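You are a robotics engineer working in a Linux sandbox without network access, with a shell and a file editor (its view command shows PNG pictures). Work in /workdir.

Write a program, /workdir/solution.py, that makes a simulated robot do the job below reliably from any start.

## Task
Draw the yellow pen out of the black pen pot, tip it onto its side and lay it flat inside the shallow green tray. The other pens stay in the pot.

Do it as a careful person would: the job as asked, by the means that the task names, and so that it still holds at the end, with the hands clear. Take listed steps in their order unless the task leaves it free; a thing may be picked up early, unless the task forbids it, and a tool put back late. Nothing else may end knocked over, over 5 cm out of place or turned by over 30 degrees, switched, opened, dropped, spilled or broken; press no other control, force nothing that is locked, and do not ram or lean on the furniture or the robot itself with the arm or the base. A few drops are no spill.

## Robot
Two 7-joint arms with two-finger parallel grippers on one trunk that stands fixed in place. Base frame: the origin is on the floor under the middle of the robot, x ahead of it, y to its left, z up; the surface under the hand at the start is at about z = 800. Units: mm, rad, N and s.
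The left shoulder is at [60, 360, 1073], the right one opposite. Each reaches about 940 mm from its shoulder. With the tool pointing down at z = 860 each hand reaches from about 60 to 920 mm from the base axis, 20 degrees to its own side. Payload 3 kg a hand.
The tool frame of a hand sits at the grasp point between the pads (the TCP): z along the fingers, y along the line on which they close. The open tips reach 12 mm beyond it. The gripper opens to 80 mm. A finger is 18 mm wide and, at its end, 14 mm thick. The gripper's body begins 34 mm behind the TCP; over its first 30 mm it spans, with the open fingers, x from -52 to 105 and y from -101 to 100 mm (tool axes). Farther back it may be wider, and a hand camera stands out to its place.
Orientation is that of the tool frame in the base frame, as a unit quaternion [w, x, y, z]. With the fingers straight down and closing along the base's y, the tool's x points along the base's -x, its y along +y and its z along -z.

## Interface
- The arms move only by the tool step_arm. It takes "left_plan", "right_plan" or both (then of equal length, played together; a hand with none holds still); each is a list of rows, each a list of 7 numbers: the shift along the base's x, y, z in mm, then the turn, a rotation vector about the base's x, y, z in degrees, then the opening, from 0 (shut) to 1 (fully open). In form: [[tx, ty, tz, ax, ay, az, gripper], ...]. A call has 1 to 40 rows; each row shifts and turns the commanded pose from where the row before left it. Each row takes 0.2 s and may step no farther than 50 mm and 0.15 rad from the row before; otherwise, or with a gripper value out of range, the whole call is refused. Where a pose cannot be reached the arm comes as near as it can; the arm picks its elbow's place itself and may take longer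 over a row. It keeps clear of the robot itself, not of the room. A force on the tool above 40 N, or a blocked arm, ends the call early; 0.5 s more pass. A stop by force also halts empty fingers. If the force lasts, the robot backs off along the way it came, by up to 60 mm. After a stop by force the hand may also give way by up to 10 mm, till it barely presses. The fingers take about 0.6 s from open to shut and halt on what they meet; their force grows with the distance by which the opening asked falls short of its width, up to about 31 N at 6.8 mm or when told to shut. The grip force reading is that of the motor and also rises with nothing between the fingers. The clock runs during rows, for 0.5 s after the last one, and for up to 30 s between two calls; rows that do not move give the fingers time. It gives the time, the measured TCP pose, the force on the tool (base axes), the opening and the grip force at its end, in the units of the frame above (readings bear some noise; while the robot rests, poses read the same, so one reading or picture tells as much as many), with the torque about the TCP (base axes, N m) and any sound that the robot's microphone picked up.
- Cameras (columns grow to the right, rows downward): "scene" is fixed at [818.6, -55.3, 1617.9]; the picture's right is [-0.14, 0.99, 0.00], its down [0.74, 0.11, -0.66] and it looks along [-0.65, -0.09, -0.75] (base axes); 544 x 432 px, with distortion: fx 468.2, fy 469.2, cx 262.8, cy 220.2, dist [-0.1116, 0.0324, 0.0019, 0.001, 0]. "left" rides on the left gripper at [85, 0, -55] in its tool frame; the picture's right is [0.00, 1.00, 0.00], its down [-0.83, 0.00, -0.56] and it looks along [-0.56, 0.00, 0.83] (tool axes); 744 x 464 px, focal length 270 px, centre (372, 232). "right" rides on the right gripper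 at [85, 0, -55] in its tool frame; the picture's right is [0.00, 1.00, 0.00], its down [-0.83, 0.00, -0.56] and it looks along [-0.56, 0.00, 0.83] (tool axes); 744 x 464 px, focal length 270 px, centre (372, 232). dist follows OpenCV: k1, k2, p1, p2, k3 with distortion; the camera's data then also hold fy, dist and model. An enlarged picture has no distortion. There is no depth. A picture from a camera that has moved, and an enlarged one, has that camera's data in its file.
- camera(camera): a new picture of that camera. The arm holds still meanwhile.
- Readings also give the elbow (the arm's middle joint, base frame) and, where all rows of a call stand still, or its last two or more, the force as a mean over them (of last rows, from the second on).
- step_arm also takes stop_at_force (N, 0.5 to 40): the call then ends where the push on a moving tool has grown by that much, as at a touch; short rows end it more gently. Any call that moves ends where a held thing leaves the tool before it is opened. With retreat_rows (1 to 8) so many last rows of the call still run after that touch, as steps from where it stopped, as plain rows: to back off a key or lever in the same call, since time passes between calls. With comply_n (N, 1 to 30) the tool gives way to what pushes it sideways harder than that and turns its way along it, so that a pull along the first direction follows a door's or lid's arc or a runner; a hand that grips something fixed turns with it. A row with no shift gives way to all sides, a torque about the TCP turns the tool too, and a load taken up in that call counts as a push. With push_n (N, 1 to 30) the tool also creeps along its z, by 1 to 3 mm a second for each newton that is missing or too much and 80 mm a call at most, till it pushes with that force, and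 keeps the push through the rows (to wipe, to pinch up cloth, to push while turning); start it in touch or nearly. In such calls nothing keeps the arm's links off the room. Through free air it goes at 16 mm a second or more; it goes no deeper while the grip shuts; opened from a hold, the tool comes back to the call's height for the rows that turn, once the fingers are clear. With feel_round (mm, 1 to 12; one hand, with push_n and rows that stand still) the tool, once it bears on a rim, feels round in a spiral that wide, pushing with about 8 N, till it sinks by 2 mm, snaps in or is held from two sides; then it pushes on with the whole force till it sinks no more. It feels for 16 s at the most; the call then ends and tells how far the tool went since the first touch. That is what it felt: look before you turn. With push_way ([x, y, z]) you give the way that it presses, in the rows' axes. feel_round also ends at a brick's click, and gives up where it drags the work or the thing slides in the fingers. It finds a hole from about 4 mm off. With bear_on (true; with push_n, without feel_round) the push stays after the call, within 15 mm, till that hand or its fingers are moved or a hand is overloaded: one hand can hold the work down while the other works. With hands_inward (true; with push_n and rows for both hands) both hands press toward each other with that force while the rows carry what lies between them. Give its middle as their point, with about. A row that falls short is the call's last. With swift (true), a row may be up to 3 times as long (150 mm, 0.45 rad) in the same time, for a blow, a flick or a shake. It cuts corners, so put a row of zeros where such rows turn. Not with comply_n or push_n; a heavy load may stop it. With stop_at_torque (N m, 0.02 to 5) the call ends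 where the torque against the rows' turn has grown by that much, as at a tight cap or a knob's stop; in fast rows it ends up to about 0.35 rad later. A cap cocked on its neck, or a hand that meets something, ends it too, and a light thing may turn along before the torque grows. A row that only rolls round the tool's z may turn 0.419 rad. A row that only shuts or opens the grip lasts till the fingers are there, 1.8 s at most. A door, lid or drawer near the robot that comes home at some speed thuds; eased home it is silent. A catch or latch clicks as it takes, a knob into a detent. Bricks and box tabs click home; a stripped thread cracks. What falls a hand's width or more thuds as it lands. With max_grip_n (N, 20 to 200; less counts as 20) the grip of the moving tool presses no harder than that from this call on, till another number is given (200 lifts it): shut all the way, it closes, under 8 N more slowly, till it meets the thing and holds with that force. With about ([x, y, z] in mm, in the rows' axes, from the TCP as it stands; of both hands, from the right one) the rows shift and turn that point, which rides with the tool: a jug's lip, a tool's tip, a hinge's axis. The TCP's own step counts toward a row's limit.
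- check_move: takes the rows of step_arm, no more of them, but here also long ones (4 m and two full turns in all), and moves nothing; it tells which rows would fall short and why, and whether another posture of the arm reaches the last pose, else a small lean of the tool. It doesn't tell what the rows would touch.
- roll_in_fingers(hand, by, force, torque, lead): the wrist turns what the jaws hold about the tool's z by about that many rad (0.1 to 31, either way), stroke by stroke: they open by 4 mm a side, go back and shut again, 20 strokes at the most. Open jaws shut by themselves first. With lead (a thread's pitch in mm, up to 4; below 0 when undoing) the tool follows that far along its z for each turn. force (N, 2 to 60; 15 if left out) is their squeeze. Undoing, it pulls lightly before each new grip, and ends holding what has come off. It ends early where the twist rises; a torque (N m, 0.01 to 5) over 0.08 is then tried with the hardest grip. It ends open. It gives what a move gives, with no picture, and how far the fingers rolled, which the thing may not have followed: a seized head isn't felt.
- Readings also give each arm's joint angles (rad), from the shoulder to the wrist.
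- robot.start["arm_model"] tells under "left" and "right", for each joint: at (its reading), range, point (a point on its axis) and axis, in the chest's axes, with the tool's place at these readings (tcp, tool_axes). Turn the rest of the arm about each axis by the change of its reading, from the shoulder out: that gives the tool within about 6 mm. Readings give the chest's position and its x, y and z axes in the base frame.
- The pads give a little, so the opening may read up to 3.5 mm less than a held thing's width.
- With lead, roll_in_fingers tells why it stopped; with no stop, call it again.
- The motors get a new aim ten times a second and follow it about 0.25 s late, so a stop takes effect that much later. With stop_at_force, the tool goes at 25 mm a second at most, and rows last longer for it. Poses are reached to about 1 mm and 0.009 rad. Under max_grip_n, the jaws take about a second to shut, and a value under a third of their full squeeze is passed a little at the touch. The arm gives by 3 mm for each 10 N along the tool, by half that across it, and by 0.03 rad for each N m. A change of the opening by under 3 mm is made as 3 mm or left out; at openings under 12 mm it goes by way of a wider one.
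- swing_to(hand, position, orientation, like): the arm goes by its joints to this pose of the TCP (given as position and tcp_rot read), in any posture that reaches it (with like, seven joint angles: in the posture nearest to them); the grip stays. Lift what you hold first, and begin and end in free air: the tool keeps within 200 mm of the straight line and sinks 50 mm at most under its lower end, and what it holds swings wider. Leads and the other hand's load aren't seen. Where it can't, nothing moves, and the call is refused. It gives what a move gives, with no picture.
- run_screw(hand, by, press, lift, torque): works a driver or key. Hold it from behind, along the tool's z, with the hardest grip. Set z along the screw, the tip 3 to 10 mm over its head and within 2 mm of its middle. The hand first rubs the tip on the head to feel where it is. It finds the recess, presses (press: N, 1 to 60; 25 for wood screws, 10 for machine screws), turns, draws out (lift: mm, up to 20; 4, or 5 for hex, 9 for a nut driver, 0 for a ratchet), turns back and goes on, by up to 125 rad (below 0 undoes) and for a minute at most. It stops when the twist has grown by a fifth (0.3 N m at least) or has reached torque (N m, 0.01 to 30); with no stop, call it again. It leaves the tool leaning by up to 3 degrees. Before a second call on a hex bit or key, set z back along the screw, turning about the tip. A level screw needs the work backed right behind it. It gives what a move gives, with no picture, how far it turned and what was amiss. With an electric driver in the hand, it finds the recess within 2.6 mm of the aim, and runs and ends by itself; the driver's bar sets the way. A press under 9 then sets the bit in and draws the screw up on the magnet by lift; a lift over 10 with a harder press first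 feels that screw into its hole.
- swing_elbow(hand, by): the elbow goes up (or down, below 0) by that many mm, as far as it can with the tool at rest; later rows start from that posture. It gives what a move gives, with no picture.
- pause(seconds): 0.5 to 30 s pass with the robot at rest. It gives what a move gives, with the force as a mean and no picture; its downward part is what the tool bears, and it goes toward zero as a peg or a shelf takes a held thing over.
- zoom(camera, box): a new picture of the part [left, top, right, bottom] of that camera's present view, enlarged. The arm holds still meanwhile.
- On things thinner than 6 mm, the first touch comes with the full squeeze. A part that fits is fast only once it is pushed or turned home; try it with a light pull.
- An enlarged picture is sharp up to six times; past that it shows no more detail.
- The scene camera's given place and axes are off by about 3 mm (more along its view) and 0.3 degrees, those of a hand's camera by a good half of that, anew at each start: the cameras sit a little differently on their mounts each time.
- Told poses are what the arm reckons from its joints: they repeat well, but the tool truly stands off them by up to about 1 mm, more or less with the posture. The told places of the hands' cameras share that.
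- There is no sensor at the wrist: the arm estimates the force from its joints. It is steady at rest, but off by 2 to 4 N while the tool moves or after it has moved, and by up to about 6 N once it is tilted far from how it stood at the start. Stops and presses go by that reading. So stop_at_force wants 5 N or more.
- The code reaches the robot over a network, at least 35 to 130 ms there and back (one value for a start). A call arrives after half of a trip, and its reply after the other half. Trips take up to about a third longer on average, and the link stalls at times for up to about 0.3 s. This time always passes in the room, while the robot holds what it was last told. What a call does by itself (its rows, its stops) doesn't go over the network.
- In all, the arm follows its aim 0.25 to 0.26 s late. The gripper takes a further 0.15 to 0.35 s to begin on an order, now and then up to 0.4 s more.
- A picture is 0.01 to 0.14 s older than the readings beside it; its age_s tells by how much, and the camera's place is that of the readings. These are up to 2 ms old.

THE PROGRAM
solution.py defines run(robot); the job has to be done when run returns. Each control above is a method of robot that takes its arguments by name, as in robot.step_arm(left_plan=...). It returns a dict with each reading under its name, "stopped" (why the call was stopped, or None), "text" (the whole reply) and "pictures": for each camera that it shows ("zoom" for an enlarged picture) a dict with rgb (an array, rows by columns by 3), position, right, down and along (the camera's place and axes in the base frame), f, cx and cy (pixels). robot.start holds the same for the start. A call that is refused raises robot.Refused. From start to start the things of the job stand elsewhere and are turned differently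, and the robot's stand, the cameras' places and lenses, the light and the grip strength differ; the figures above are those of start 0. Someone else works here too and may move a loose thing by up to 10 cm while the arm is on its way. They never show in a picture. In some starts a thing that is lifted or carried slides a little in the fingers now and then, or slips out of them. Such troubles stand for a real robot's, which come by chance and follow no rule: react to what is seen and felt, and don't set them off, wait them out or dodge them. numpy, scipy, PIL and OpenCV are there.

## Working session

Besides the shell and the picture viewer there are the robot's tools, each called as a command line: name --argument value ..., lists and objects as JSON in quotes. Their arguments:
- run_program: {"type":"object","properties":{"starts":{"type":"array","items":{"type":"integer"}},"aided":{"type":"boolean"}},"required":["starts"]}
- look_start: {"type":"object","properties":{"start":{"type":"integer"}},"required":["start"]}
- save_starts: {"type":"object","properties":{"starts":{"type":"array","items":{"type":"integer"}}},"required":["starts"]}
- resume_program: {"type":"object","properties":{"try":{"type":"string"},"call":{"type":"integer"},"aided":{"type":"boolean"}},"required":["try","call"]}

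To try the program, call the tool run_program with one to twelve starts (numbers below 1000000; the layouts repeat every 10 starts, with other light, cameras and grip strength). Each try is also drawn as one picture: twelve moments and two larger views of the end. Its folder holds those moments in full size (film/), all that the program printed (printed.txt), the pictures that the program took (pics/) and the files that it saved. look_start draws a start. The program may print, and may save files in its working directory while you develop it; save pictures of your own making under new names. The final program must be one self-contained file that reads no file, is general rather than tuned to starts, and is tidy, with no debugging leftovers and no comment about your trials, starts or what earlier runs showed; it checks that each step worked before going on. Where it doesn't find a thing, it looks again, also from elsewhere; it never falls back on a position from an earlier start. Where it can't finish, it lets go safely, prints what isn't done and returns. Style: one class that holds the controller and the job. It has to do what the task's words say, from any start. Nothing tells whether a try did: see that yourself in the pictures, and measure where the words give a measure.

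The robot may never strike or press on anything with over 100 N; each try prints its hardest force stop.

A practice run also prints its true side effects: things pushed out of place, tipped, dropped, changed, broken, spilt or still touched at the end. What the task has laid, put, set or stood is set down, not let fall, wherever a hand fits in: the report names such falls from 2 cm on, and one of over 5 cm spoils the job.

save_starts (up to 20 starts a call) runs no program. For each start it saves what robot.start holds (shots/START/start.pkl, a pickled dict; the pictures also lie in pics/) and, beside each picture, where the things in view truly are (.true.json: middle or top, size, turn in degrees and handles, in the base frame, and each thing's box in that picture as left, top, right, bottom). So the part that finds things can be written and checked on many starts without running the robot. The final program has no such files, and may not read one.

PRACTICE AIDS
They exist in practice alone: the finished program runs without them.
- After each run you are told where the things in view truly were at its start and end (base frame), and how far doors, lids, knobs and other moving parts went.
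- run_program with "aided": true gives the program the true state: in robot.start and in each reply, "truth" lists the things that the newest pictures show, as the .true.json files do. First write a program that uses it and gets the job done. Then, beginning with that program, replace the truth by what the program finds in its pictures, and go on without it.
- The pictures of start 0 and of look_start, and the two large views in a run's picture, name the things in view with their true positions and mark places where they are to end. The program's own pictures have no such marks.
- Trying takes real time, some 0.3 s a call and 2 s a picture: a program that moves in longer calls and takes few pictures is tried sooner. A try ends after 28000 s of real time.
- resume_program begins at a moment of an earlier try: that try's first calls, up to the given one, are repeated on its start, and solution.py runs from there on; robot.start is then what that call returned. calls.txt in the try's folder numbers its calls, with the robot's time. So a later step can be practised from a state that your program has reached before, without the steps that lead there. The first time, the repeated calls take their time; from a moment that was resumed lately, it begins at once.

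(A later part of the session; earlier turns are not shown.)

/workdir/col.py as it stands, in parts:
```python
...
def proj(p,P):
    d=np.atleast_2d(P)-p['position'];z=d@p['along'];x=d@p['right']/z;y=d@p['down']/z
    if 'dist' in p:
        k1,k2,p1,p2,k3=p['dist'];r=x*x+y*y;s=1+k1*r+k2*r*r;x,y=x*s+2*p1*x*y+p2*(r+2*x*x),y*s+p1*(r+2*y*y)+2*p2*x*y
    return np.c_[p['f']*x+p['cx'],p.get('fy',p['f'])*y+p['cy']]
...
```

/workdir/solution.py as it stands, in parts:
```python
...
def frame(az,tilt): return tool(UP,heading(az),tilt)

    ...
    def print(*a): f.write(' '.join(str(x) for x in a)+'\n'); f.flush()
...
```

View /workdir/pics/m.png

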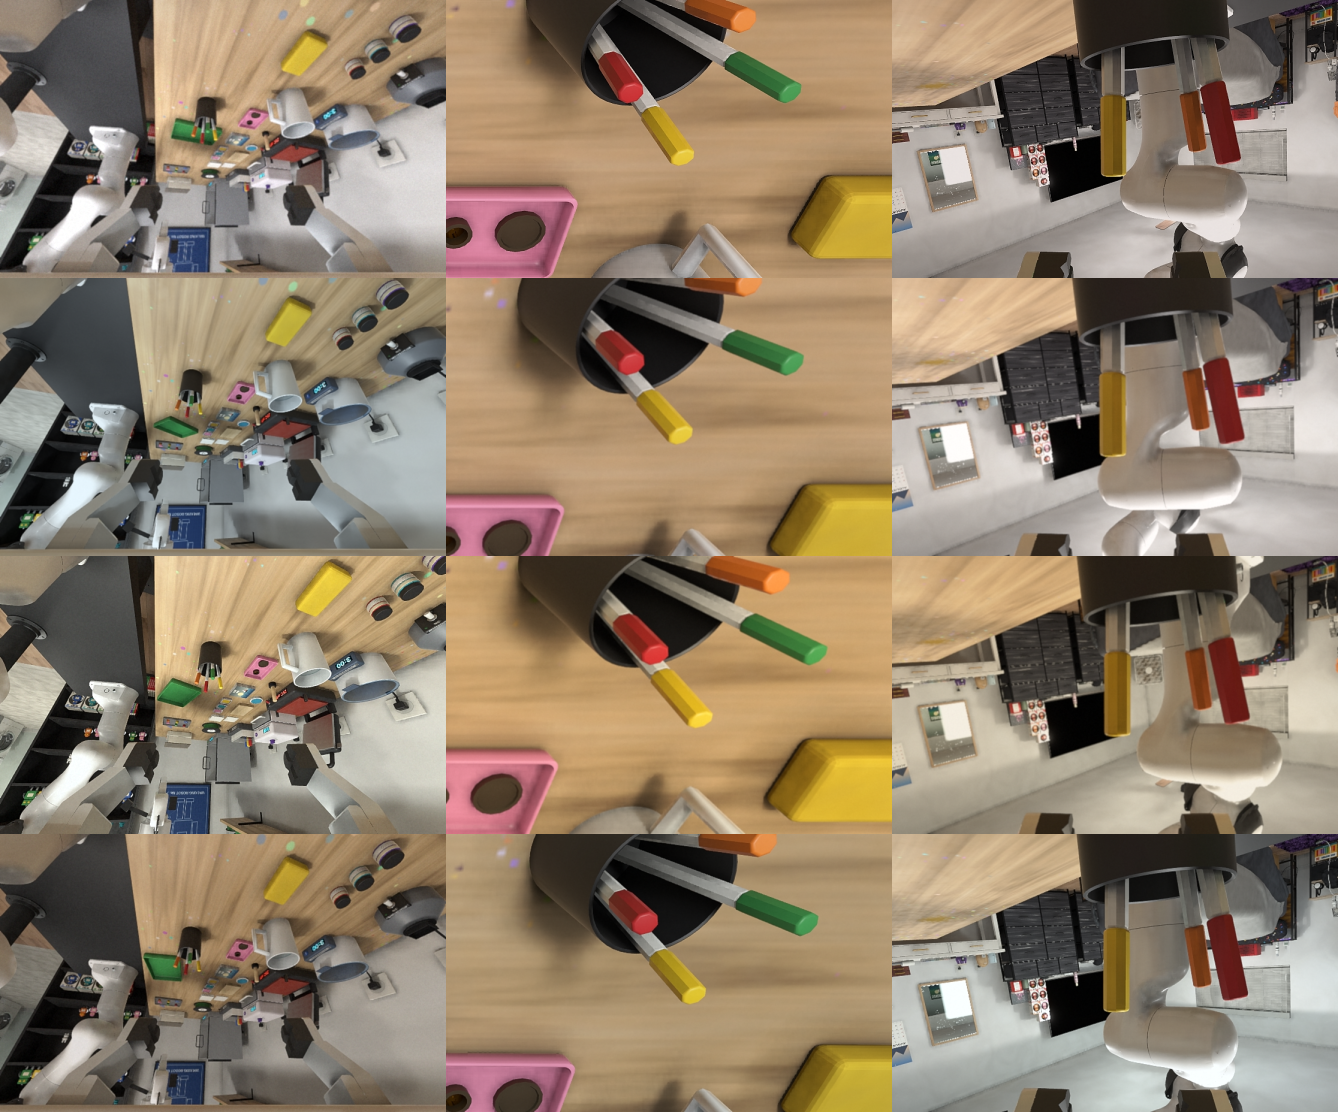

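```bash
mkdir -p /workdir/dev; cd /workdir/dev; cat > head.py <<'E'
"""Draw the yellow pen out of the pen pot and lay it flat in the green tray.

One hand takes the pen by its cap at a slant, draws it out along its own axis, tips it level and
sets it down along the tray. Lengths are in mm and angles in degrees, in the robot's base frame.
A pose is a pair of the TCP's position and the matrix whose columns are the tool's axes.
"""
from itertools import combinations, product
from types import SimpleNamespace

import cv2
import numpy as np
from scipy.optimize import least_squares
from scipy.spatial.transform import Rotation

UP = np.array([0.0, 0.0, 1.0])
TABLE_Z = 800.0
WORK_LOW = np.array([120.0, -750.0, TABLE_Z - 12])
WORK_HIGH = np.array([740.0, 750.0, TABLE_Z + 170])

PEN_LENGTH, PEN_RADIUS, CAP_LENGTH = 135.0, 5.3, 34.0
POT_RADIUS, POT_HEIGHT = 36.0, 85.0
TRAY_SIZE = np.array([200.0, 140.0])
TRAY_HEIGHT, TRAY_FLOOR = 25.0, 4.0

# Least hue, greatest hue and least saturation of each colour.
COLOURS = {
    "yellow": (33, 68, 0.58),
    "orange": (12, 31, 0.64),
    "red": (-18, 11, 0.56),
    "green": (88, 165, 0.30),
    "blue": (195, 260, 0.50),
}


# ---------------------------------------------------------------- geometry

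def unit(vector):
    return np.asarray(vector, float) / np.linalg.norm(vector)


def heading(angle):
    """The level direction at this angle from the base's x."""
    return np.array([np.cos(np.radians(angle)), np.sin(np.radians(angle)), 0.0])


def bearing(vector):
    return np.degrees(np.arctan2(vector[1], vector[0]))


def wrapped(angle, middle=0.0):
    """The same angle, within half a turn of middle."""
    return (angle - middle + 180.0) % 360.0 - 180.0 + middle


def across(axis):
    """Two unit vectors square to the axis and to each other."""
    first = unit(np.cross(axis, np.eye(3)[np.argmin(np.abs(axis))]))
    return first, np.cross(axis, first)


# ---------------------------------------------------------------- pictures

def lens(picture):
    matrix = np.array([[picture["f"], 0.0, picture["cx"]],
                       [0.0, picture.get("fy", picture["f"]), picture["cy"]],
                       [0.0, 0.0, 1.0]])
    return matrix, np.asarray(picture.get("dist", np.zeros(5)), float)


def camera_axes(picture):
    return np.array([picture["right"], picture["down"], picture["along"]], float)


def project(picture, points):
    """The pixels at which points appear; those behind or far beside the camera land outside."""
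    local = (np.reshape(points, (-1, 3)) - picture["position"]) @ camera_axes(picture).T
    x, y = (local[:, :2] / np.maximum(local[:, 2:], 1e-3)).T
    matrix, (k1, k2, p1, p2, k3) = lens(picture)
    square = np.minimum(x * x + y * y, 1.5)
    radial = 1 + square * (k1 + square * (k2 + square * k3))
    bent_x = x * radial + 2 * p1 * x * y + p2 * (square + 2 * x * x)
    bent_y = y * radial + p1 * (square + 2 * y * y) + 2 * p2 * x * y
    return np.column_stack([bent_x, bent_y]) * np.diag(matrix)[:2] + matrix[:2, 2]


def sight_line(picture, pixel):
    flat = cv2.undistortPoints(np.array([[pixel]], float), *lens(picture))[0, 0]
    return unit(np.append(flat, 1.0) @ camera_axes(picture))


def pixel_size(picture, point):
    """How many mm a pixel spans at this point."""
    return float((point - picture["position"]) @ picture["along"]) / picture["f"]


def hsv(picture):
    if "hsv" not in picture:
        smooth = cv2.GaussianBlur(picture["rgb"].astype(np.float32) / 255, (0, 0), 0.7)
        picture["hsv"] = cv2.cvtColor(smooth, cv2.COLOR_RGB2HSV)
    return picture["hsv"]


def colour_mask(picture, colour):
    low, high, least_saturation = COLOURS[colour]
    hue, saturation, value = np.moveaxis(hsv(picture), -1, 0)
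    return ((hue - low) % 360 <= high - low) & (saturation > least_saturation) & (value > 0.08)


def sample(picture, layer, points):
    """What a per-pixel layer holds where the points appear; NaN outside the picture."""
    column, row = np.round(np.clip(project(picture, points), -1, 1e5)).astype(int).T
    inside = (column >= 0) & (column < layer.shape[1]) & (row >= 0) & (row < layer.shape[0])
    values = np.full(len(column), np.nan)
    values[inside] = layer[row[inside], column[inside]]
    return values


def patches(picture, colour):
    """The patches of one colour that lie wholly inside a picture."""
    mask = colour_mask(picture, colour).astype(np.uint8)
    if picture["f"] > 500:
        mask = cv2.morphologyEx(mask, cv2.MORPH_OPEN, np.ones((3, 3), np.uint8))
    found = []
    for contour in cv2.findContours(mask, cv2.RETR_EXTERNAL, cv2.CHAIN_APPROX_SIMPLE)[0]:
        hull = cv2.convexHull(contour)[:, 0].astype(np.float32)
        if cv2.contourArea(hull) < 5 or hull.min() < 1 or np.any(
                hull.max(axis=0) > np.array(mask.shape[::-1]) - 2):
            continue
        middle, sides, _ = cv2.minAreaRect(hull)
        found.append(SimpleNamespace(picture=picture, hull=hull, sides=np.sort(sides) + 1,
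                                     line=sight_line(picture, middle)))
    return found


def miss(patch, point):
    """How far the patch's sight line passes from a point."""
    return np.linalg.norm(np.cross(point - patch.picture["position"], patch.line))


def cap_sized(patch, point):
    short, long = patch.sides * pixel_size(patch.picture, point)
    return 3.5 < short < 19 and 7 < long < 1.5 * CAP_LENGTH


def meeting_point(seen):
    """The point nearest to the sight lines of these patches."""
    squares = [np.eye(3) - np.outer(patch.line, patch.line) for patch in seen]
    pulls = [square @ patch.picture["position"] for square, patch in zip(squares, seen)]
    return np.linalg.lstsq(sum(squares), sum(pulls), rcond=None)[0]


def cap_spots(pictures, colour):
    """Places where cap-sized patches of a colour meet from two or more views, surest first."""
    views = [patches(picture, colour) for picture in pictures]
    spots = []
    for first, second in combinations(views, 2):
        for pair in product(first, second):
            if abs(pair[0].line @ pair[1].line) > 0.98:
                continue
            point = meeting_point(pair)
            if np.any(point < WORK_LOW) or np.any(point > WORK_HIGH):
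                continue
            near = [[patch for patch in view if miss(patch, point) < 9 and cap_sized(patch, point)]
                    for view in views]
            seen = [min(view, key=lambda patch: miss(patch, point)) for view in near if view]
            if all(any(patch is other for other in seen) for patch in pair):
                gap = np.mean([miss(patch, point) for patch in seen])
                spots.append(SimpleNamespace(point=point, seen=seen, gap=gap))
    distinct = []
    for spot in sorted(spots, key=lambda spot: (-len(spot.seen), spot.gap)):
        if all(np.linalg.norm(spot.point - other.point) > 14 for other in distinct):
            distinct.append(spot)
    return distinct


def fit_cap(seen, point, axis):
    """Fit a cylinder of a cap's size to the outlines of patches, from a first guess.

    Each view may be shifted a little, as a camera sits slightly off its told place.
    Gives the cap's middle, its axis and the worst view's misfit.
    """
    angles = np.linspace(0, 2 * np.pi, 24, endpoint=False)
    ways = np.column_stack([np.cos(angles), np.sin(angles)])
    sideways = np.array(across(axis))
    scales = [pixel_size(patch.picture, point) for patch in seen]
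    slacks = [1.0 + 0.003 * np.linalg.norm(point - patch.picture["position"]) for patch in seen]
    extents = [(patch.hull @ ways.T).max(axis=0) + 0.5 for patch in seen]

    def misfits(guess):
        along = unit(axis + guess[3:5] @ sideways)
        ring = guess[:3] + PEN_RADIUS * ways @ np.array(across(along))
        body = np.vstack([ring + along * CAP_LENGTH / 2, ring - along * CAP_LENGTH / 2])
        shifts = guess[5:].reshape(-1, 2)
        return [((project(patch.picture, body) @ ways.T).max(axis=0) - extent) * scale + ways @ shift
                for patch, extent, scale, shift in zip(seen, extents, scales, shifts)]

    def residuals(guess):
        return np.concatenate([*misfits(guess), guess[5:] / np.repeat(slacks, 2)])

    start = np.concatenate([point, np.zeros(2 + 2 * len(seen))])
    best = least_squares(residuals, start, x_scale="jac", max_nfev=40).x
    shifts = np.linalg.norm(best[5:].reshape(-1, 2), axis=1)
    worst = max(max(np.sqrt(np.mean(part ** 2)), 0.3 * shift / slack)
                for part, shift, slack in zip(misfits(best), shifts, slacks))
    return best[:3], unit(axis + best[3:5] @ sideways), worst


def barrel_share(seen, cap, way):
    """How much of a stretch beyond the cap, in this way, has the barrel's plain grey."""
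    stretch = cap + np.outer(CAP_LENGTH / 2 + np.linspace(3, 30, 14), way)
    greys = []
    for patch in seen:
        _, saturation, value = np.moveaxis(hsv(patch.picture), -1, 0)
        greys.append(sample(patch.picture, (saturation < 0.24) & (value > 0.15), stretch) == 1)
    return np.mean(greys)


def pen_from(seen, axes=None):
    """The pen whose cap these patches show, or None. Its axis points from its tip to its cap."""
    point = meeting_point(seen)
    if axes is None:
        axes = [UP, heading(0), heading(60), heading(120)]
    cap, axis, worst = min((fit_cap(seen, point, axis) for axis in axes), key=lambda fit: fit[2])
    if worst > 1.0:
        return None
    upright = abs(axis[2]) > 0.6
    if upright:
        axis = axis * np.sign(axis[2])
    else:
        behind, ahead = barrel_share(seen, cap, -axis), barrel_share(seen, cap, axis)
        if max(behind, ahead) < 0.35:
            return None
        axis = axis if behind > ahead else -axis
    middle = cap - axis * (PEN_LENGTH - CAP_LENGTH) / 2
    return SimpleNamespace(cap=cap, middle=middle, axis=axis, upright=upright, seen=seen)


def pens_in(pictures, colour):
    """The pens of one colour that the pictures show; a view that disagrees is left out."""
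    pens = []
    for spot in cap_spots(pictures, colour):
        choices = [spot.seen]
        if len(spot.seen) > 2:
            choices += [list(pair) for pair in combinations(spot.seen[::-1], 2)]
        pen = next(filter(None, map(pen_from, choices)), None)
        if pen:
            pens.append(pen)
    return pens


def tray_in(picture):
    """The green tray, if the picture shows all of it: its middle and its long way."""
    cell = 2.0
    xs, ys = np.arange(0.0, WORK_HIGH[0] + 100, cell), np.arange(WORK_LOW[1], WORK_HIGH[1], cell)
    plan = np.stack(np.meshgrid(xs, ys, [TABLE_Z], indexing="ij"), axis=-1).reshape(-1, 3)
    green = colour_mask(picture, "green")
    footprint = np.logical_and(*(sample(picture, green, plan + UP * height) == 1
                                 for height in (TRAY_FLOOR, TRAY_HEIGHT - 1)))
    footprint = cv2.morphologyEx(footprint.reshape(len(xs), -1).astype(np.uint8), cv2.MORPH_OPEN,
                                 np.ones((4, 4), np.uint8))
    count, labels, stats, middles = cv2.connectedComponentsWithStats(footprint)
    areas = stats[1:, cv2.CC_STAT_AREA] * cell ** 2
    if count < 2 or areas.max() < 3000:
        return None
    near = np.linalg.norm(middles[1:] - middles[1 + areas.argmax()], axis=1) * cell < 140
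    parts = np.isin(labels, 1 + np.flatnonzero(near & (areas > 800)))
    middle, sides, angle = cv2.minAreaRect(plan[parts.ravel(), :2].astype(np.float32))
    if np.any(np.abs(np.sort(sides)[::-1] + cell - TRAY_SIZE) > 12):
        return None
    return SimpleNamespace(middle=np.array([*middle, TABLE_Z]),
                           yaw=angle if sides[0] > sides[1] else angle + 90)
E
cat > tv.py <<'E'
import pickle,glob,time,numpy as np,head as V
for d in sorted(glob.glob('../runs/00[34]_start*')):
    log=pickle.load(open(d+'/log.pkl','rb')); P={n:p for n,c,p,t in log}; T={n:t for n,c,p,t in log}
    tr=[t for t in T['s_right'] if t['name']=='key tray'][0]; pot=np.array([t['centre'] for t in T['s_right'] if t['name']=='pen pot'][0])
    cap=np.array([pot[0]+25+50.5*np.sin(np.radians(9.4)),pot[1],871+50.5*np.cos(np.radians(9.4))])
    t0=time.time()
    sp=V.cap_spots([P['s_right'],P['s_left'],P['s_scene']],'yellow')
    s=d[-1]+' spots '+' '.join(f"{len(x.seen)}:{np.round(x.point-cap).astype(int)}" for x in sp)
    for pen in V.pens_in([P['s_rightz'],P['peekz'],P['prez']],'yellow'):
        s+=f" | {len(pen.seen)} {np.round(pen.cap-cap,1)} ax {np.round(np.degrees(pen.axis[:2]),1)} w {V.fit_cap(pen.seen,pen.cap,pen.axis)[2]:.2f}"
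    s+=' | oth '+''.join(str(len(V.pens_in([P['s_rightz'],P['peekz'],P['prez']],c))) for c in('red','orange','green','blue'))
    s+=' | tray'
    for n in('s_right','s_left','s_scene','hover','end'):
        t=V.tray_in(P[n]) if n in P else None
        s+=' -' if t is None else ' (%d %d %d)'%(*(t.middle[:2]-tr['centre'][:2]),(t.yaw-tr['yaw']+90)%180-90)
    print(s,'%.1fs'%(time.time()-t0))
E
python3 tv.py
```

```text
0 spots 3:[-2 -1  1] 2:[ 11 -14  34] | 3 [-0.9  2.1  0.4] ax [ 9.2 -1.2] w 0.38 | oth 1110 | tray (2 1 0) - (-5 -5 0) (2 3 0) (2 3 0) 0.9s
1 spots 2:[-2  1 -4] | 3 [-2.2  1.7 -1.1] ax [ 9.4 -1.7] w 0.43 | oth 1110 | tray (1 1 0) (0 9 1) - (0 1 0) (1 1 0) 0.7s
2 spots 3:[ 3 -4  1] | 3 [-1.   1.9 -2.4] ax [ 9.1 -0.9] w 0.43 | oth 1110 | tray (0 0 0) - (6 3 0) (0 0 0) (0 1 0) 0.7s
3 spots 3:[ 4 -1  1] 2:[ -58 -711 -109] 2:[  8 -30  25] | 3 [ 1.   1.  -1.4] ax [ 9.3 -1. ] w 0.43 | oth 1110 | tray (2 0 0) (-2 3 1) (10 3 0) (1 0 0) (1 0 0) 0.7s
4 spots 3:[-2  1 -4] | 3 [-2.1  1.3 -2.3] ax [ 9.7 -1.6] w 0.47 | oth 1110 | tray (-1 2 0) (-5 17 0) (4 -5 0) (-1 2 0) (-1 2 0) 0.7s
5 spots 3:[ 1  1 -6] 2:[40 -2 47] | 3 [ 0.9  0.6 -2.2] ax [ 9.3 -0.7] w 0.36 | oth 1110 | tray (0 -1 0) (1 13 0) (4 7 0) (5 2 0) - 0.7s
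6 spots 3:[1 0 1] | 3 [-1.4  0.7 -0.3] ax [ 9.2 -1.3] w 0.39 | oth 1110 | tray (3 2 0) (3 17 1) (9 2 0) (2 1 0) (2 2 0) 0.8s
7 spots 3:[-2 -3 -2] 2:[ 24 -18  47] | 3 [-1.1  0.7  0.2] ax [9.7 0.6] w 0.53 | oth 1110 | tray (2 4 0) (0 5 -1) (2 0 0) (0 3 0) (1 3 0) 0.7s
8 spots 2:[-2  0  1] | 3 [ 1.4 -0.3 -1.5] ax [9.2 0.2] w 0.43 | oth 1110 | tray (-1 0 0) (-3 3 0) - (3 0 0) (3 0 0) 0.7s
9 spots 2:[-1 -7 -3] 2:[  3   9 -11] | 3 [-0.8  1.1 -1.1] ax [ 9.4 -0.4] w 0.39 | oth 1110 | tray (1 4 0) (-1 5 0) (2 -3 0) (1 0 0) (1 1 0) 0.7s
```

```bash
cd /workdir/dev; cat > tl.py <<'E'
import pickle,glob,numpy as np,head as V
L=[{n:p for n,c,p,t in pickle.load(open(d+'/log.pkl','rb'))} for d in sorted(glob.glob('../runs/00[34]_start*'))]
for cl in (33,34,35,36):
  for r in (5.0,5.3):
    V.CAP_LENGTH=cl;V.PEN_RADIUS=r
    print(cl,r,np.round(np.mean([V.fit_cap(p.seen,p.cap,p.axis)[2] for P in L for p in V.pens_in([P['s_rightz'],P['peekz'],P['prez']],'yellow')]),3),end=' | ')
E
python3 tl.py
cat > tail.py <<'E'


# ---------------------------------------------------------------- the hand

SHOULDER = {"left": np.array([60.0, 360.0, 1073.0]), "right": np.array([60.0, -360.0, 1073.0])}
INWARD = {"left": -1.0, "right": 1.0}
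OTHER = {"left": "right", "right": "left"}
FULL_OPENING = 80.0
TRAVEL_Z = TABLE_Z + 245
RELEASE_OPENING = 26.0
FLOOR_GAP = 3.0
HOVER = 105.0


def tool_axes(axis, way, slant):
    """Fingers that come in along way and meet a pen of this axis at slant degrees.

    The camera is on the side of the pen's lower end.
    """
    way = unit(way - axis * (way @ axis))
    sine, cosine = np.sin(np.radians(slant)), np.cos(np.radians(slant))
    z, x = way * sine - axis * cosine, -way * cosine - axis * sine
    return np.column_stack([x, np.cross(z, x), z])


def facing(angle):
    """Fingers straight down, with the camera looking out toward this heading."""
    return tool_axes(UP, heading(angle), 0.0)


def moved(pose, shift):
    return pose[0] + shift, pose[1]


def swing_and_twist(hand, axes):
    """The tool's lean from straight down and its roll, in rad, wound as that wrist can turn."""
    swing = Rotation.align_vectors([axes[:, 2]], [-UP])[0]
    twist = wrapped(bearing(swing.inv().apply(-axes[:, 0])), 65 * INWARD[hand])
    return np.append(swing.as_rotvec(), np.radians(twist))


def path(hand, start, goal, shares):
    """The poses at these shares of the way from one pose to another."""
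    first, last = swing_and_twist(hand, start[1]), swing_and_twist(hand, goal[1])
    poses = []
    for share in shares:
        turn = first + share * (last - first)
        axes = Rotation.from_rotvec(turn[:3]).as_matrix() @ facing(np.degrees(turn[3]))
        poses.append((start[0] + share * (goal[0] - start[0]), axes))
    return poses


def steps_needed(hand, start, goal, stride, turn):
    change = swing_and_twist(hand, goal[1]) - swing_and_twist(hand, start[1])
    angle = np.linalg.norm(change[:3]) + abs(change[3])
    return int(np.ceil(max(1.0, np.linalg.norm(goal[0] - start[0]) / stride, angle / turn)))


def rows_along(poses, opening):
    return [[*map(float, after[0] - before[0]),
             *map(float, Rotation.from_matrix(after[1] @ before[1].T).as_rotvec(degrees=True)),
             opening / FULL_OPENING] for before, after in zip(poses, poses[1:])]


def hand_boxes(opening):
    """Lower and upper corners, in tool axes, of boxes that enclose the hand."""
    boxes = [[(-20, -102, -135), (20, 102, -34)], [(-46, -46, -230), (46, 46, -100)],
             [(-53, -18, -84), (-18, 18, -45)], [(20, -7, -100), (80, 7, -66)],
             [(72, -15, -85), (111, 15, -49)]]
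    finger = [(0, 14.5, -8, 12), (8, 20, -16, -8), (10, 26, -35, -16)]
    for side, (inner, outer, back, front) in product((1, -1), finger):
        low, high = sorted([side * (opening / 2 + inner), side * (opening / 2 + outer)])
        boxes.append([(-9.5, low, back), (9.5, high, front)])
    return np.array(boxes, float)


def reach_below(axes, opening):
    """How far the hand's lowest corner lies under the TCP."""
    return -np.min(hand_boxes(opening) * axes[2], axis=1).sum(axis=1).min()


def clearance(poses, opening, balls):
    """The least gap between the hand, at any of the poses, and balls given as x, y, z, radius."""
    boxes = hand_boxes(opening)
    gaps = []
    for position, axes in poses:
        local = ((balls[:, :3] - position) @ axes)[:, None]
        outside = np.maximum(np.maximum(boxes[:, 0] - local, local - boxes[:, 1]), 0)
        gaps.append((np.linalg.norm(outside, axis=2) - balls[:, 3:]).min(initial=np.inf))
    return min(gaps)


def string_of_balls(start, end, radius):
    count = 2 + int(np.linalg.norm(end - start) / 5)
    return np.column_stack([np.linspace(start, end, count), np.full(count, radius)])


def pen_ends(middle, axis):
    return middle - axis * PEN_LENGTH / 2, middle + axis * PEN_LENGTH / 2


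def room_in_tray(tray, middle, axis):
    """How far inside the tray's walls a pen stays; below zero if it sticks out."""
    ways = np.array([heading(tray.yaw), heading(tray.yaw + 90)])
    offsets = (np.array(pen_ends(middle, axis)) - tray.middle) @ ways.T
    return np.min(TRAY_SIZE / 2 - np.abs(offsets))


# ---------------------------------------------------------------- the job

class PenJob:
    """Moves the arms, looks, and does the job. A step that fails raises RuntimeError."""

    ROUNDS = 10
    STATIONS = [(330, 0), (330, 220), (330, -240), (480, 0), (270, 100), (480, -200)]

    def __init__(self, robot):
        self.robot = robot
        self.readings = robot.start
        self.opening = {"left": FULL_OPENING, "right": FULL_OPENING}
        self.hand = "right"
        self.tray = None
        self.pot = None
        self.other_pens = {}
        self.grip = None
        self.expected_cap = None
        self.set_down = False

    # ---- arms

    def pose(self, hand=None):
        hand = hand or self.hand
        w, x, y, z = self.readings[f"{hand}_tcp_rot"]
        return (np.array(self.readings[f"{hand}_position"], float),
                Rotation.from_quat([x, y, z, w]).as_matrix())

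    def play(self, plans, **options):
        """Play the rows of one or both hands; gives why they were stopped, or None."""
        for first in range(0, len(next(iter(plans.values()))), 40):
            chunk = {f"{hand}_plan": rows[first:first + 40] for hand, rows in plans.items()}
            self.readings = self.robot.step_arm(**chunk, **options)
            if self.readings["stopped"]:
                return self.readings["stopped"]
        return None

    def move_hands(self, goals, stride=30.0, **options):
        """Ease the hands to their poses, by stride mm a row on average, and check they got there."""
        count = max(steps_needed(hand, self.pose(hand), goal, stride, 0.09)
                    for hand, goal in goals.items())
        shares = np.linspace(0, 1, count + 1)
        shares = shares ** 2 * (3 - 2 * shares)
        stopped = self.play({hand: rows_along(path(hand, self.pose(hand), goal, shares),
                                              self.opening[hand])
                             for hand, goal in goals.items()}, **options)
        if self.grip and not self.holding():
            raise RuntimeError("the pen has left the fingers")
        for hand, goal in goals.items():
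            if steps_needed(hand, self.pose(hand), goal, 5.0, 0.07) > 1:
                raise RuntimeError(f"the {hand} hand fell short: {stopped or 'out of reach'}")

    def move(self, goal, stride=30.0, **options):
        self.move_hands({self.hand: goal}, stride, **options)

    def can_reach(self, goals):
        poses = [self.pose()]
        for goal in goals:
            count = steps_needed(self.hand, poses[-1], goal, 200.0, 0.6)
            poses += path(self.hand, poses[-1], goal, np.linspace(0, 1, count + 1)[1:])
        rows = rows_along(poses, self.opening[self.hand])
        try:
            reply = self.robot.check_move(**{f"{self.hand}_plan": rows})
        except self.robot.Refused:
            return False
        return "every row is in reach" in reply["text"]

    def set_opening(self, opening):
        self.opening[self.hand] = opening
        self.play({self.hand: [[0, 0, 0, 0, 0, 0, opening / FULL_OPENING]] * 2})

    def holding(self):
        return self.opening[self.hand] == 0 and 6 < self.readings[f"{self.hand}_width"] < 15

    def rise(self, height=TRAVEL_Z):
        """Go straight up, if the hand is lower than that."""
        lacking = height - self.pose()[0][2]
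        if lacking > 5:
            self.move(moved(self.pose(), UP * lacking), 20.0)

    def use_hand(self, hand):
        """Work with this hand from now on, and send the other one aside."""
        self.hand, idle = hand, OTHER[hand]
        aside = np.array([340.0, -520.0 * INWARD[idle], TRAVEL_Z + 130])
        self.move_hands({idle: (aside, facing(45 * INWARD[idle]))})

    # ---- looking

    def picture(self, camera=None):
        camera = camera or self.hand
        return self.robot.camera(camera=camera)["pictures"][camera]

    def enlarged(self, view, point, reach):
        """An enlarged picture of what lies within reach of a point in the hand's present view."""
        size = np.array(view["rgb"].shape[1::-1])
        half = max(reach / max(pixel_size(view, point), 1e-3), 40.0)
        middle = np.clip(project(view, point)[0], 0, size)
        box = np.concatenate([np.maximum(middle - half, 0), np.minimum(middle + half, size)])
        return self.robot.zoom(camera=self.hand, box=box.astype(int).tolist())["pictures"]["zoom"]

    def note_tray(self, pictures):
        """Take the tray's place from the first picture that shows all of it."""
        tray = next(filter(None, map(tray_in, pictures)), None)
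        self.tray = tray or self.tray
        return tray is not None

    def survey(self, station):
        """Look over the bench with both hands and the scene camera."""
        self.rise()
        x, y = station
        self.move_hands({hand: (np.array([x, y - 180.0 * INWARD[hand], TRAVEL_Z + 125]), facing(0))
                         for hand in INWARD})
        pictures = [self.picture(camera) for camera in (self.hand, OTHER[self.hand], "scene")]
        self.note_tray(pictures)
        return pictures

    def close_views(self, point):
        """Enlarged pictures of a place from one side after another, growing in number."""
        outward = bearing(point - SHOULDER[self.hand])
        height = max(TRAVEL_Z, point[2] + 145)
        back = 0.62 * (height + 55 - point[2]) - 85
        views = []
        for offset in (-10, 70, 30, -65, 115):
            angle = outward + offset * INWARD[self.hand]
            goal = np.append((point - heading(angle) * back)[:2], height), facing(angle)
            if self.can_reach([goal]):
                self.move(goal)
                view = self.picture()
                self.note_tray([view])
                views.append(self.enlarged(view, point, 95.0))
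                if len(views) > 1:
                    yield views

    def inspect(self, point):
        """The yellow pen, if a close look finds its cap near this point."""
        self.rise()
        for views in self.close_views(point):
            pens = pens_in(views, "yellow")
            if pens:
                pen = min(pens, key=lambda pen: np.linalg.norm(pen.cap - point))
                if pen.upright:
                    self.note_pot(views, pen)
                return pen
            if len(views) == 4 or not any(patches(view, "yellow") for view in views):
                break
        return None

    def note_pot(self, views, yellow):
        """Find the pens that stand with the yellow one; the pot stands round their lower ends."""
        self.other_pens = {colour: pen for colour in COLOURS if colour != "yellow"
                           for pen in pens_in(views, colour)
                           if pen.upright and np.linalg.norm(pen.cap - yellow.cap) < 4 * POT_RADIUS}
        feet = [pen_ends(pen.middle, pen.axis)[0] for pen in (yellow, *self.other_pens.values())]
        self.pot = np.append(np.mean(feet, axis=0)[:2], TABLE_Z)

    def find_pen(self):
        """Look where the pen should be, else search the bench; the tray is noted on the way."""
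        if self.expected_cap is not None:
            pen = self.inspect(self.expected_cap)
            if pen:
                return pen
        pictures, tried = [], []
        for station in self.STATIONS:
            pictures = self.survey(station) + pictures[:2]
            if self.tray is None:
                continue
            spots = [spot for spot in cap_spots(pictures, "yellow")
                     if all(np.linalg.norm(spot.point - point) > 30 for point in tried)]
            for spot in spots[:3]:
                tried.append(spot.point)
                self.use_hand("right" if spot.point[1] + 1.5 * self.tray.middle[1] < 250 else "left")
                pen = self.inspect(spot.point)
                if pen:
                    return pen
        raise LookupError(f"the {'yellow pen' if self.tray else 'green tray'} cannot be found")

    def tray_below(self):
        """Find the tray afresh while the pen is held, from higher up and aside if need be."""
        above = self.pose()
        for shift in ((0, 0, 0), (0, 0, 130), (40, 130, 180), (40, -130, 180)):
            if any(shift):
                goal = moved(above, np.array(shift, float))
                if not self.can_reach([goal]):
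                    continue
                self.move(goal)
            if self.note_tray(self.picture(camera) for camera in (self.hand, "scene")):
                return
        raise LookupError("the green tray cannot be found")

    def green_below(self, place):
        """Whether the tray's floor is seen on both sides of where the pen is about to lie."""
        view = self.picture()
        side = np.cross(UP, place.way)
        green = colour_mask(view, "green")
        for offset in (-22.0, 22.0):
            strip = place.middle + side * offset + np.outer(np.linspace(-78, 25, 20), place.way)
            if np.mean(sample(view, green, strip) == 0) > 0.15:
                return False
        return True

    # ---- planning

    def obstacles(self):
        """The tray's rim, the pot and the other pens, as balls."""
        ends = [self.tray.middle + UP * (TRAY_HEIGHT - 2)
                + heading(self.tray.yaw) * long * (TRAY_SIZE[0] / 2 - 1.5)
                + heading(self.tray.yaw + 90) * wide * (TRAY_SIZE[1] / 2 - 1.5)
                for long, wide in ((1, 1), (1, -1), (-1, -1), (-1, 1), (1, 1))]
        balls = [string_of_balls(start, end, 2.0) for start, end in zip(ends, ends[1:])]
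        balls += [string_of_balls(*pen_ends(pen.middle, pen.axis), PEN_RADIUS)
                  for pen in self.other_pens.values()]
        if self.pot is not None:
            balls += [[[*(self.pot + heading(angle) * POT_RADIUS + UP * height), 4.0]]
                      for angle in range(0, 360, 15) for height in np.linspace(10, POT_HEIGHT - 3, 5)]
        return np.vstack(balls)

    @staticmethod
    def grasp(pen, grip):
        """The poses from which to come in on the pen, and at which to shut."""
        axis = pen.axis * grip.sense
        axes = tool_axes(axis, grip.way, grip.slant)
        shut = pen.middle + axis * grip.along - axes[:, 2] * grip.depth, axes
        return moved(shut, UP * 30 - axes[:, 2] * 45), shut

    def standing_grips(self, pen):
        """Slanted grips on the cap; best from the side to which the pen leans, clear of the rest."""
        liked = bearing(pen.cap - SHOULDER[self.hand]) + 45 * INWARD[self.hand]
        if np.linalg.norm(pen.axis[:2]) > 0.07:
            inward = bearing(-pen.axis)
            liked = inward + np.clip(wrapped(liked - inward), -50, 50)
        return [SimpleNamespace(way=heading(liked + turn), slant=60.0, sense=1, depth=4.0,
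                                along=PEN_LENGTH / 2 - 20, opening=opening,
                                cost=0.06 * abs(turn) + 0.3 * (32 - opening))
                for turn in range(-180, 180, 6) for opening in (32.0, 22.0)]

    def lying_grips(self, pen):
        """Grips from straight above with the very fingertips; best at the pen's middle."""
        liked = bearing(pen.middle - SHOULDER[self.hand]) + 45 * INWARD[self.hand]
        return [SimpleNamespace(way=-UP, slant=90.0, sense=sense, depth=8.0, along=along,
                                opening=opening,
                                cost=0.1 * abs(along) + 0.2 * (32 - opening)
                                + 0.01 * abs(wrapped(bearing(pen.axis * sense) - liked)))
                for sense in (1, -1) for along in range(-54, 55, 9) for opening in (32.0, 19.0)]

    def ways_out(self, pen, shut, grip):
        """The poses that draw the pen clear: along its axis, then tipping away from the rest."""
        if not pen.upright:
            return [moved(shut, UP * HOVER)]
        drawn = moved(shut, pen.axis * (POT_HEIGHT + 25))
        tipping = Rotation.from_rotvec(unit(np.cross(pen.axis, grip.way)) * np.radians(35))
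        return [drawn, (drawn[0] - grip.way * 40 + UP * 10, tipping.as_matrix() @ drawn[1])]

    def plan_grip(self, pen):
        """The grip with the most room from which the arm also reaches the tray, or None."""
        balls = self.obstacles()
        ranked = []
        for grip in self.standing_grips(pen) if pen.upright else self.lying_grips(pen):
            ready, shut = self.grasp(pen, grip)
            poses = path(self.hand, ready, shut, np.linspace(0, 1, 6)) + [moved(ready, UP * 30)]
            gap = clearance(poses, grip.opening, balls)
            if gap > 0.5:
                ranked.append((grip.cost - min(gap, 9.0), grip, ready, shut))
        for _, grip, ready, shut in sorted(ranked, key=lambda entry: entry[0])[:30]:
            legs = [moved(ready, UP * 80), ready, shut, *self.ways_out(pen, shut, grip)]
            if self.can_reach(legs) and self.plan_place(grip, self.tray, TRAY_FLOOR, legs):
                return grip
        return None

    def plan_place(self, grip, area, floor, legs=()):
        """Where and which way round to lay the pen, after these legs; None if there is no way."""
        balls = self.obstacles()
        start = legs[-1] if legs else self.pose()
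        dip = 4.0 if grip.along > 30 else 0.0
        ranked = []
        for half_turn, skew, aside in product((0, 180), range(-40, 41, 10), range(-30, 31, 15)):
            way = heading(area.yaw + half_turn + skew)
            middle = area.middle + heading(area.yaw + 90) * aside + UP * floor
            if room_in_tray(area, middle, way) < 24:
                continue
            axes = tool_axes(unit(way + UP * np.tan(np.radians(dip))), -UP, grip.slant)
            position = middle + way * grip.along - axes[:, 2] * grip.depth
            position[2] = middle[2] + reach_below(axes, RELEASE_OPENING) + FLOOR_GAP
            low = position, axes
            gap = clearance([moved(low, UP * height) for height in (0, 35, 70, HOVER)],
                            RELEASE_OPENING, balls)
            wrist = np.linalg.norm((position - axes[:, 2] * 210 - SHOULDER[self.hand])[:2])
            roll = abs(swing_and_twist(self.hand, axes)[3] - swing_and_twist(self.hand, start[1])[3])
            cost = (0.12 * abs(skew) + 0.12 * abs(aside) + 0.08 * max(0.0, 350 - wrist) + roll
                    - min(gap, 13.0))
            if gap > 3:
                ranked.append((cost, SimpleNamespace(pose=low, middle=middle, way=way)))
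        for _, place in sorted(ranked, key=lambda entry: entry[0])[:16]:
            place.route = self.carrying_route(grip, start, moved(place.pose, UP * HOVER), balls)
            if self.can_reach([*legs, *place.route, place.pose]):
                return place
        return None

    def carrying_route(self, grip, start, hover, balls):
        """Straight to the pose over the tray if hand and pen pass everything, else over the top."""
        poses = path(self.hand, start, hover, np.linspace(0, 1, 16))
        slant = np.radians(grip.slant)
        axis = np.array([-np.sin(slant), 0.0, -np.cos(slant)])
        pen = np.linspace(*pen_ends(np.array([0.0, 0.0, grip.depth]) - axis * grip.along, axis), 10)
        swept = np.vstack([position + pen @ axes.T for position, axes in poses])
        pen_gap = np.min(np.linalg.norm(swept[:, None] - balls[:, :3], axis=2) - balls[:, 3])
        if pen_gap > 35 and clearance(poses, 0.0, balls) > 20:
            return [hover]
        height = max(start[0][2], TRAVEL_Z - 25)
        return [moved(pose, UP * (height - pose[0][2])) for pose in (start, hover)] + [hover]

    # ---- steps of the job

    def lies_in_tray(self, pen):
        return (abs(pen.axis[2]) < 0.13 and pen.cap[2] < TABLE_Z + TRAY_FLOOR + PEN_RADIUS + 8
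                and room_in_tray(self.tray, pen.middle, pen.axis) > 0)

    def settle(self, pen):
        """A pen seen lying about level and low lies flat on the bench or on the tray's floor."""
        floor = TRAY_FLOOR if room_in_tray(self.tray, pen.middle, pen.axis) > 0 else 0.0
        height = TABLE_Z + floor + PEN_RADIUS
        if abs(pen.axis[2]) < 0.07 and abs(pen.cap[2] - height) < 6:
            pen.axis = heading(bearing(pen.axis))
            pen.middle[2] = pen.cap[2] = height
        return pen

    def cap_seen_at(self, pen, view, tolerance):
        """The yellow patch that a picture shows where the cap is thought to be."""
        patch = min(patches(view, "yellow"), key=lambda patch: miss(patch, pen.cap), default=None)
        if patch is None or miss(patch, pen.cap) > tolerance:
            raise RuntimeError("the pen is no longer where it was")
        return patch

    def take(self, pen, grip):
        """Come in on the pen, checking its place on the way, shut on it and draw it clear."""
        self.set_opening(grip.opening)
        ready, shut = self.grasp(pen, grip)
        self.move(moved(ready, UP * 80))
        self.cap_seen_at(pen, self.picture(), 12.0)
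        self.move(ready, 15.0)
        patch = self.cap_seen_at(pen, self.enlarged(self.picture(), pen.cap, 45.0), 8.0)
        pen = self.settle(pen_from(pen.seen + [patch], [pen.axis]) or pen)
        shut = self.grasp(pen, grip)[1]
        self.move(moved(shut, unit(ready[0] - shut[0]) * 10), 6.0, stop_at_force=10)
        self.move(shut, 1.5, stop_at_force=10)
        if pen.upright:
            self.cap_seen_at(pen, self.picture(), 9.0)
        self.set_opening(0.0)
        if not self.holding():
            raise RuntimeError("the fingers did not get the pen")
        self.grip, self.set_down, self.expected_cap = grip, False, None
        for goal in self.ways_out(pen, shut, grip):
            self.move(goal, 14.0)

    def lower_and_release(self, place):
        self.move(moved(place.pose, UP * 8), 5.0, stop_at_force=10)
        self.move(place.pose, 1.5, stop_at_force=10)
        self.expected_cap = place.middle + UP * PEN_RADIUS + place.way * self.grip.sense * (
            PEN_LENGTH - CAP_LENGTH) / 2
        self.grip = None
        self.set_opening(RELEASE_OPENING)
        self.rise()

    def lay(self):
        """Carry the pen over the tray as it stands now, and set it down."""
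        for _ in range(5):
            aim = self.tray
            place = self.plan_place(self.grip, aim, TRAY_FLOOR)
            if place is None:
                raise RuntimeError("the hand has no way into the tray")
            for goal in place.route:
                self.move(goal, 22.0)
            self.tray_below()
            if (np.linalg.norm(self.tray.middle - aim.middle) < 6
                    and abs(wrapped(2 * (self.tray.yaw - aim.yaw))) < 10
                    and np.linalg.norm(self.pose()[0][:2] - place.pose[0][:2]) < 10):
                break
        else:
            raise RuntimeError("the tray's place does not settle")
        self.move(moved(place.pose, UP * 40), 12.0)
        if not self.green_below(place):
            raise RuntimeError("the tray is no longer under the pen")
        self.lower_and_release(place)
        self.set_down = True

    def lay_aside(self):
        """Set the held pen down on the nearest bare part of the bench."""
        self.rise()
        view = self.picture()
        hue, saturation, value = np.moveaxis(hsv(view), -1, 0)
        wood = (hue > 15) & (hue < 48) & (saturation > 0.15) & (saturation < 0.6) & (value > 0.2)
        here = np.append(self.pose()[0][:2], TABLE_Z)
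        around = np.array(list(product(range(-90, 91, 10), range(-90, 91, 10), [0])), float)
        for shift in sorted(around * 2.5, key=np.linalg.norm):
            seen = sample(view, wood, here + shift + around)
            if (here + shift)[0] > 340 and np.mean(seen == 1) > 0.8:
                place = self.plan_place(self.grip, SimpleNamespace(middle=here + shift, yaw=0.0), 0.0)
                if place:
                    for goal in place.route:
                        self.move(goal, 22.0)
                    self.lower_and_release(place)
                    return

    def back_off(self):
        """After a setback: open the fingers if they are empty, and go up."""
        if not self.holding():
            self.grip = None
            if self.opening[self.hand] == 0:
                self.set_opening(RELEASE_OPENING)
        self.rise(self.pose()[0][2] + 70 if self.grip and self.pose()[0][2] < 900 else TRAVEL_Z)

    def missing_pens(self):
        """The colours of the other pens that are no longer seen standing in the pot."""
        missing = set(self.other_pens)
        if missing:
            for views in self.close_views(self.pot + UP * (PEN_LENGTH - CAP_LENGTH / 2)):
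                missing = {colour for colour in missing
                           if not any(pen.upright for pen in pens_in(views, colour))}
                if not missing:
                    break
        return sorted(missing)

    def advance(self):
        """Do what comes next; True once the pen is seen lying in the tray."""
        if self.grip is None:
            pen = self.settle(self.find_pen())
            self.expected_cap = pen.cap
            if self.lies_in_tray(pen) and self.set_down:
                return True
            grip = self.plan_grip(pen)
            if grip is None and self.lies_in_tray(pen):
                print("The pen fell into the tray and lies too near a wall to be laid anew.")
                return True
            if grip is None:
                self.use_hand(OTHER[self.hand])
                raise RuntimeError("that hand has no way to take the pen")
            self.take(pen, grip)
        self.lay()
        return False

    def run(self):
        setbacks = (RuntimeError, self.robot.Refused)
        reason, upset = None, False
        for _ in range(self.ROUNDS):
            try:
                if upset:
                    upset = False
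                    self.back_off()
                if self.advance():
                    return self.finish()
            except setbacks as setback:
                print(f"Setback: {setback}.")
                reason, upset = setback, True
            except LookupError as lost:
                reason = lost
                break
        self.give_up(reason)

    def finish(self):
        print("The yellow pen lies flat in the green tray.")
        try:
            for colour in self.missing_pens():
                print(f"Not done: the {colour} pen is not seen in the pot.")
        except (RuntimeError, self.robot.Refused) as setback:
            print(f"The other pens could not be checked: {setback}.")

    def give_up(self, reason):
        print(f"Not done: the yellow pen is not seen lying in the tray, as {reason}.")
        try:
            self.back_off()
            if self.grip:
                self.lay_aside()
        except (RuntimeError, self.robot.Refused) as setback:
            print(f"Setback: {setback}.")
        if self.holding():
            print("The pen is still held: there was no safe place to put it down.")


def run(robot):
    PenJob(robot).run()
E
cat > trace.py <<'E'


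def run(robot):
    import builtins
    f = open("trace.txt", "w")
    def log(*a):
        f.write(" ".join(str(x) for x in a) + "\n"); f.flush()
    globals()["print"] = lambda *a: (builtins.print(*a), log("PRINT", *a))
    last = {}
    class Spy:
        Refused = robot.Refused
        start = robot.start
        n = 0
        def __getattr__(self, name):
            def call(**kw):
                Spy.n += 1
                r = getattr(robot, name)(**kw)
                if name == "step_arm":
                    for h in ("left", "right"):
                        if h + "_plan" in kw:
                            log(Spy.n, h[0], r["t"], r[h + "_position"], "w", r[h + "_width"], "q", np.round(r[h + "_joint angles"], 1), (r["stopped"] or "")[:110], [l for l in r["text"].split("\n") if "sound" in l or "heard" in l] or "")
                elif name == "check_move" and "every row" not in r["text"]:
                    log(Spy.n, "check", r["text"][:150])
                elif name != "check_move":
                    log(Spy.n, name, kw.get("camera"))
                    T = r.get("truth") or []
                    for nm in ("key tray", "pen pot", "gel pen"):
                        t = [(t["centre"], t["yaw"], t["tilt"]) for t in T if t["name"] == nm][:1]
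                        if t and t != last.get(nm):
                            last[nm] = t; log("     TRUE", nm, t)
                return r
            return call
    def wrap(name, show):
        old = getattr(PenJob, name)
        def new(self, *a, **k):
            r = old(self, *a, **k)
            log("  >>", name, show(self, r))
            return r
        setattr(PenJob, name, new)
    rd = lambda v: np.round(v, 1).tolist()
    wrap("inspect", lambda s, p: p and (rd(p.middle), np.round(p.axis, 2).tolist(), len(p.seen), list(s.other_pens), s.pot is not None and rd(s.pot)))
    wrap("plan_grip", lambda s, g: g and (round(bearing(g.way)), g.along, g.opening, g.sense))
    wrap("plan_place", lambda s, p: p and (rd(p.middle), round(bearing(p.way)), len(p.route)))
    wrap("tray_below", lambda s, r: (rd(s.tray.middle), round(s.tray.yaw)))
    PenJob(Spy()).run()
E
cat > build.sh <<'E'
#!/bin/bash
cd /workdir/dev
cat head.py tail.py > ../solution.py
if [ "$1" = trace ]; then cat trace.py >> ../solution.py; fi
python3 -m py_compile ../solution.py && echo built
E
chmod +x build.sh; ./build.sh trace
```

```text
33 5.0 0.424 | 33 5.3 0.41 | 34 5.0 0.395 | 34 5.3 0.423 | 35 5.0 0.479 | 35 5.3 0.536 | 36 5.0 0.639 | 36 5.3 0.718 | built
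```

```bash
cd /workdir/dev; python3 - <<'E'
s=open('tail.py').read()
s=s.replace('''                self.use_hand("right" if spot.point[1] + 1.5 * self.tray.middle[1] < 250 else "left")
''','''                self.use_hand(self.hand_for(spot.point))
''')
s=s.replace('''    # ---- looking
''','''    def hand_for(self, cap):
        """A standing pen is taken from the tray's side, a lying one by the nearer hand."""
        standing = cap[2] > TABLE_Z + POT_HEIGHT
        return "left" if self.tray.middle[1] + (-cap[1] if standing else cap[1]) > 0 else "right"

    # ---- looking
''')
open('tail.py','w').write(s)
s=open('head.py').read()
s=s.replace("135.0, 5.3, 34.0","135.0, 5.2, 34.0")
open('head.py','w').write(s)
E
./build.sh trace
```

```text
built
```

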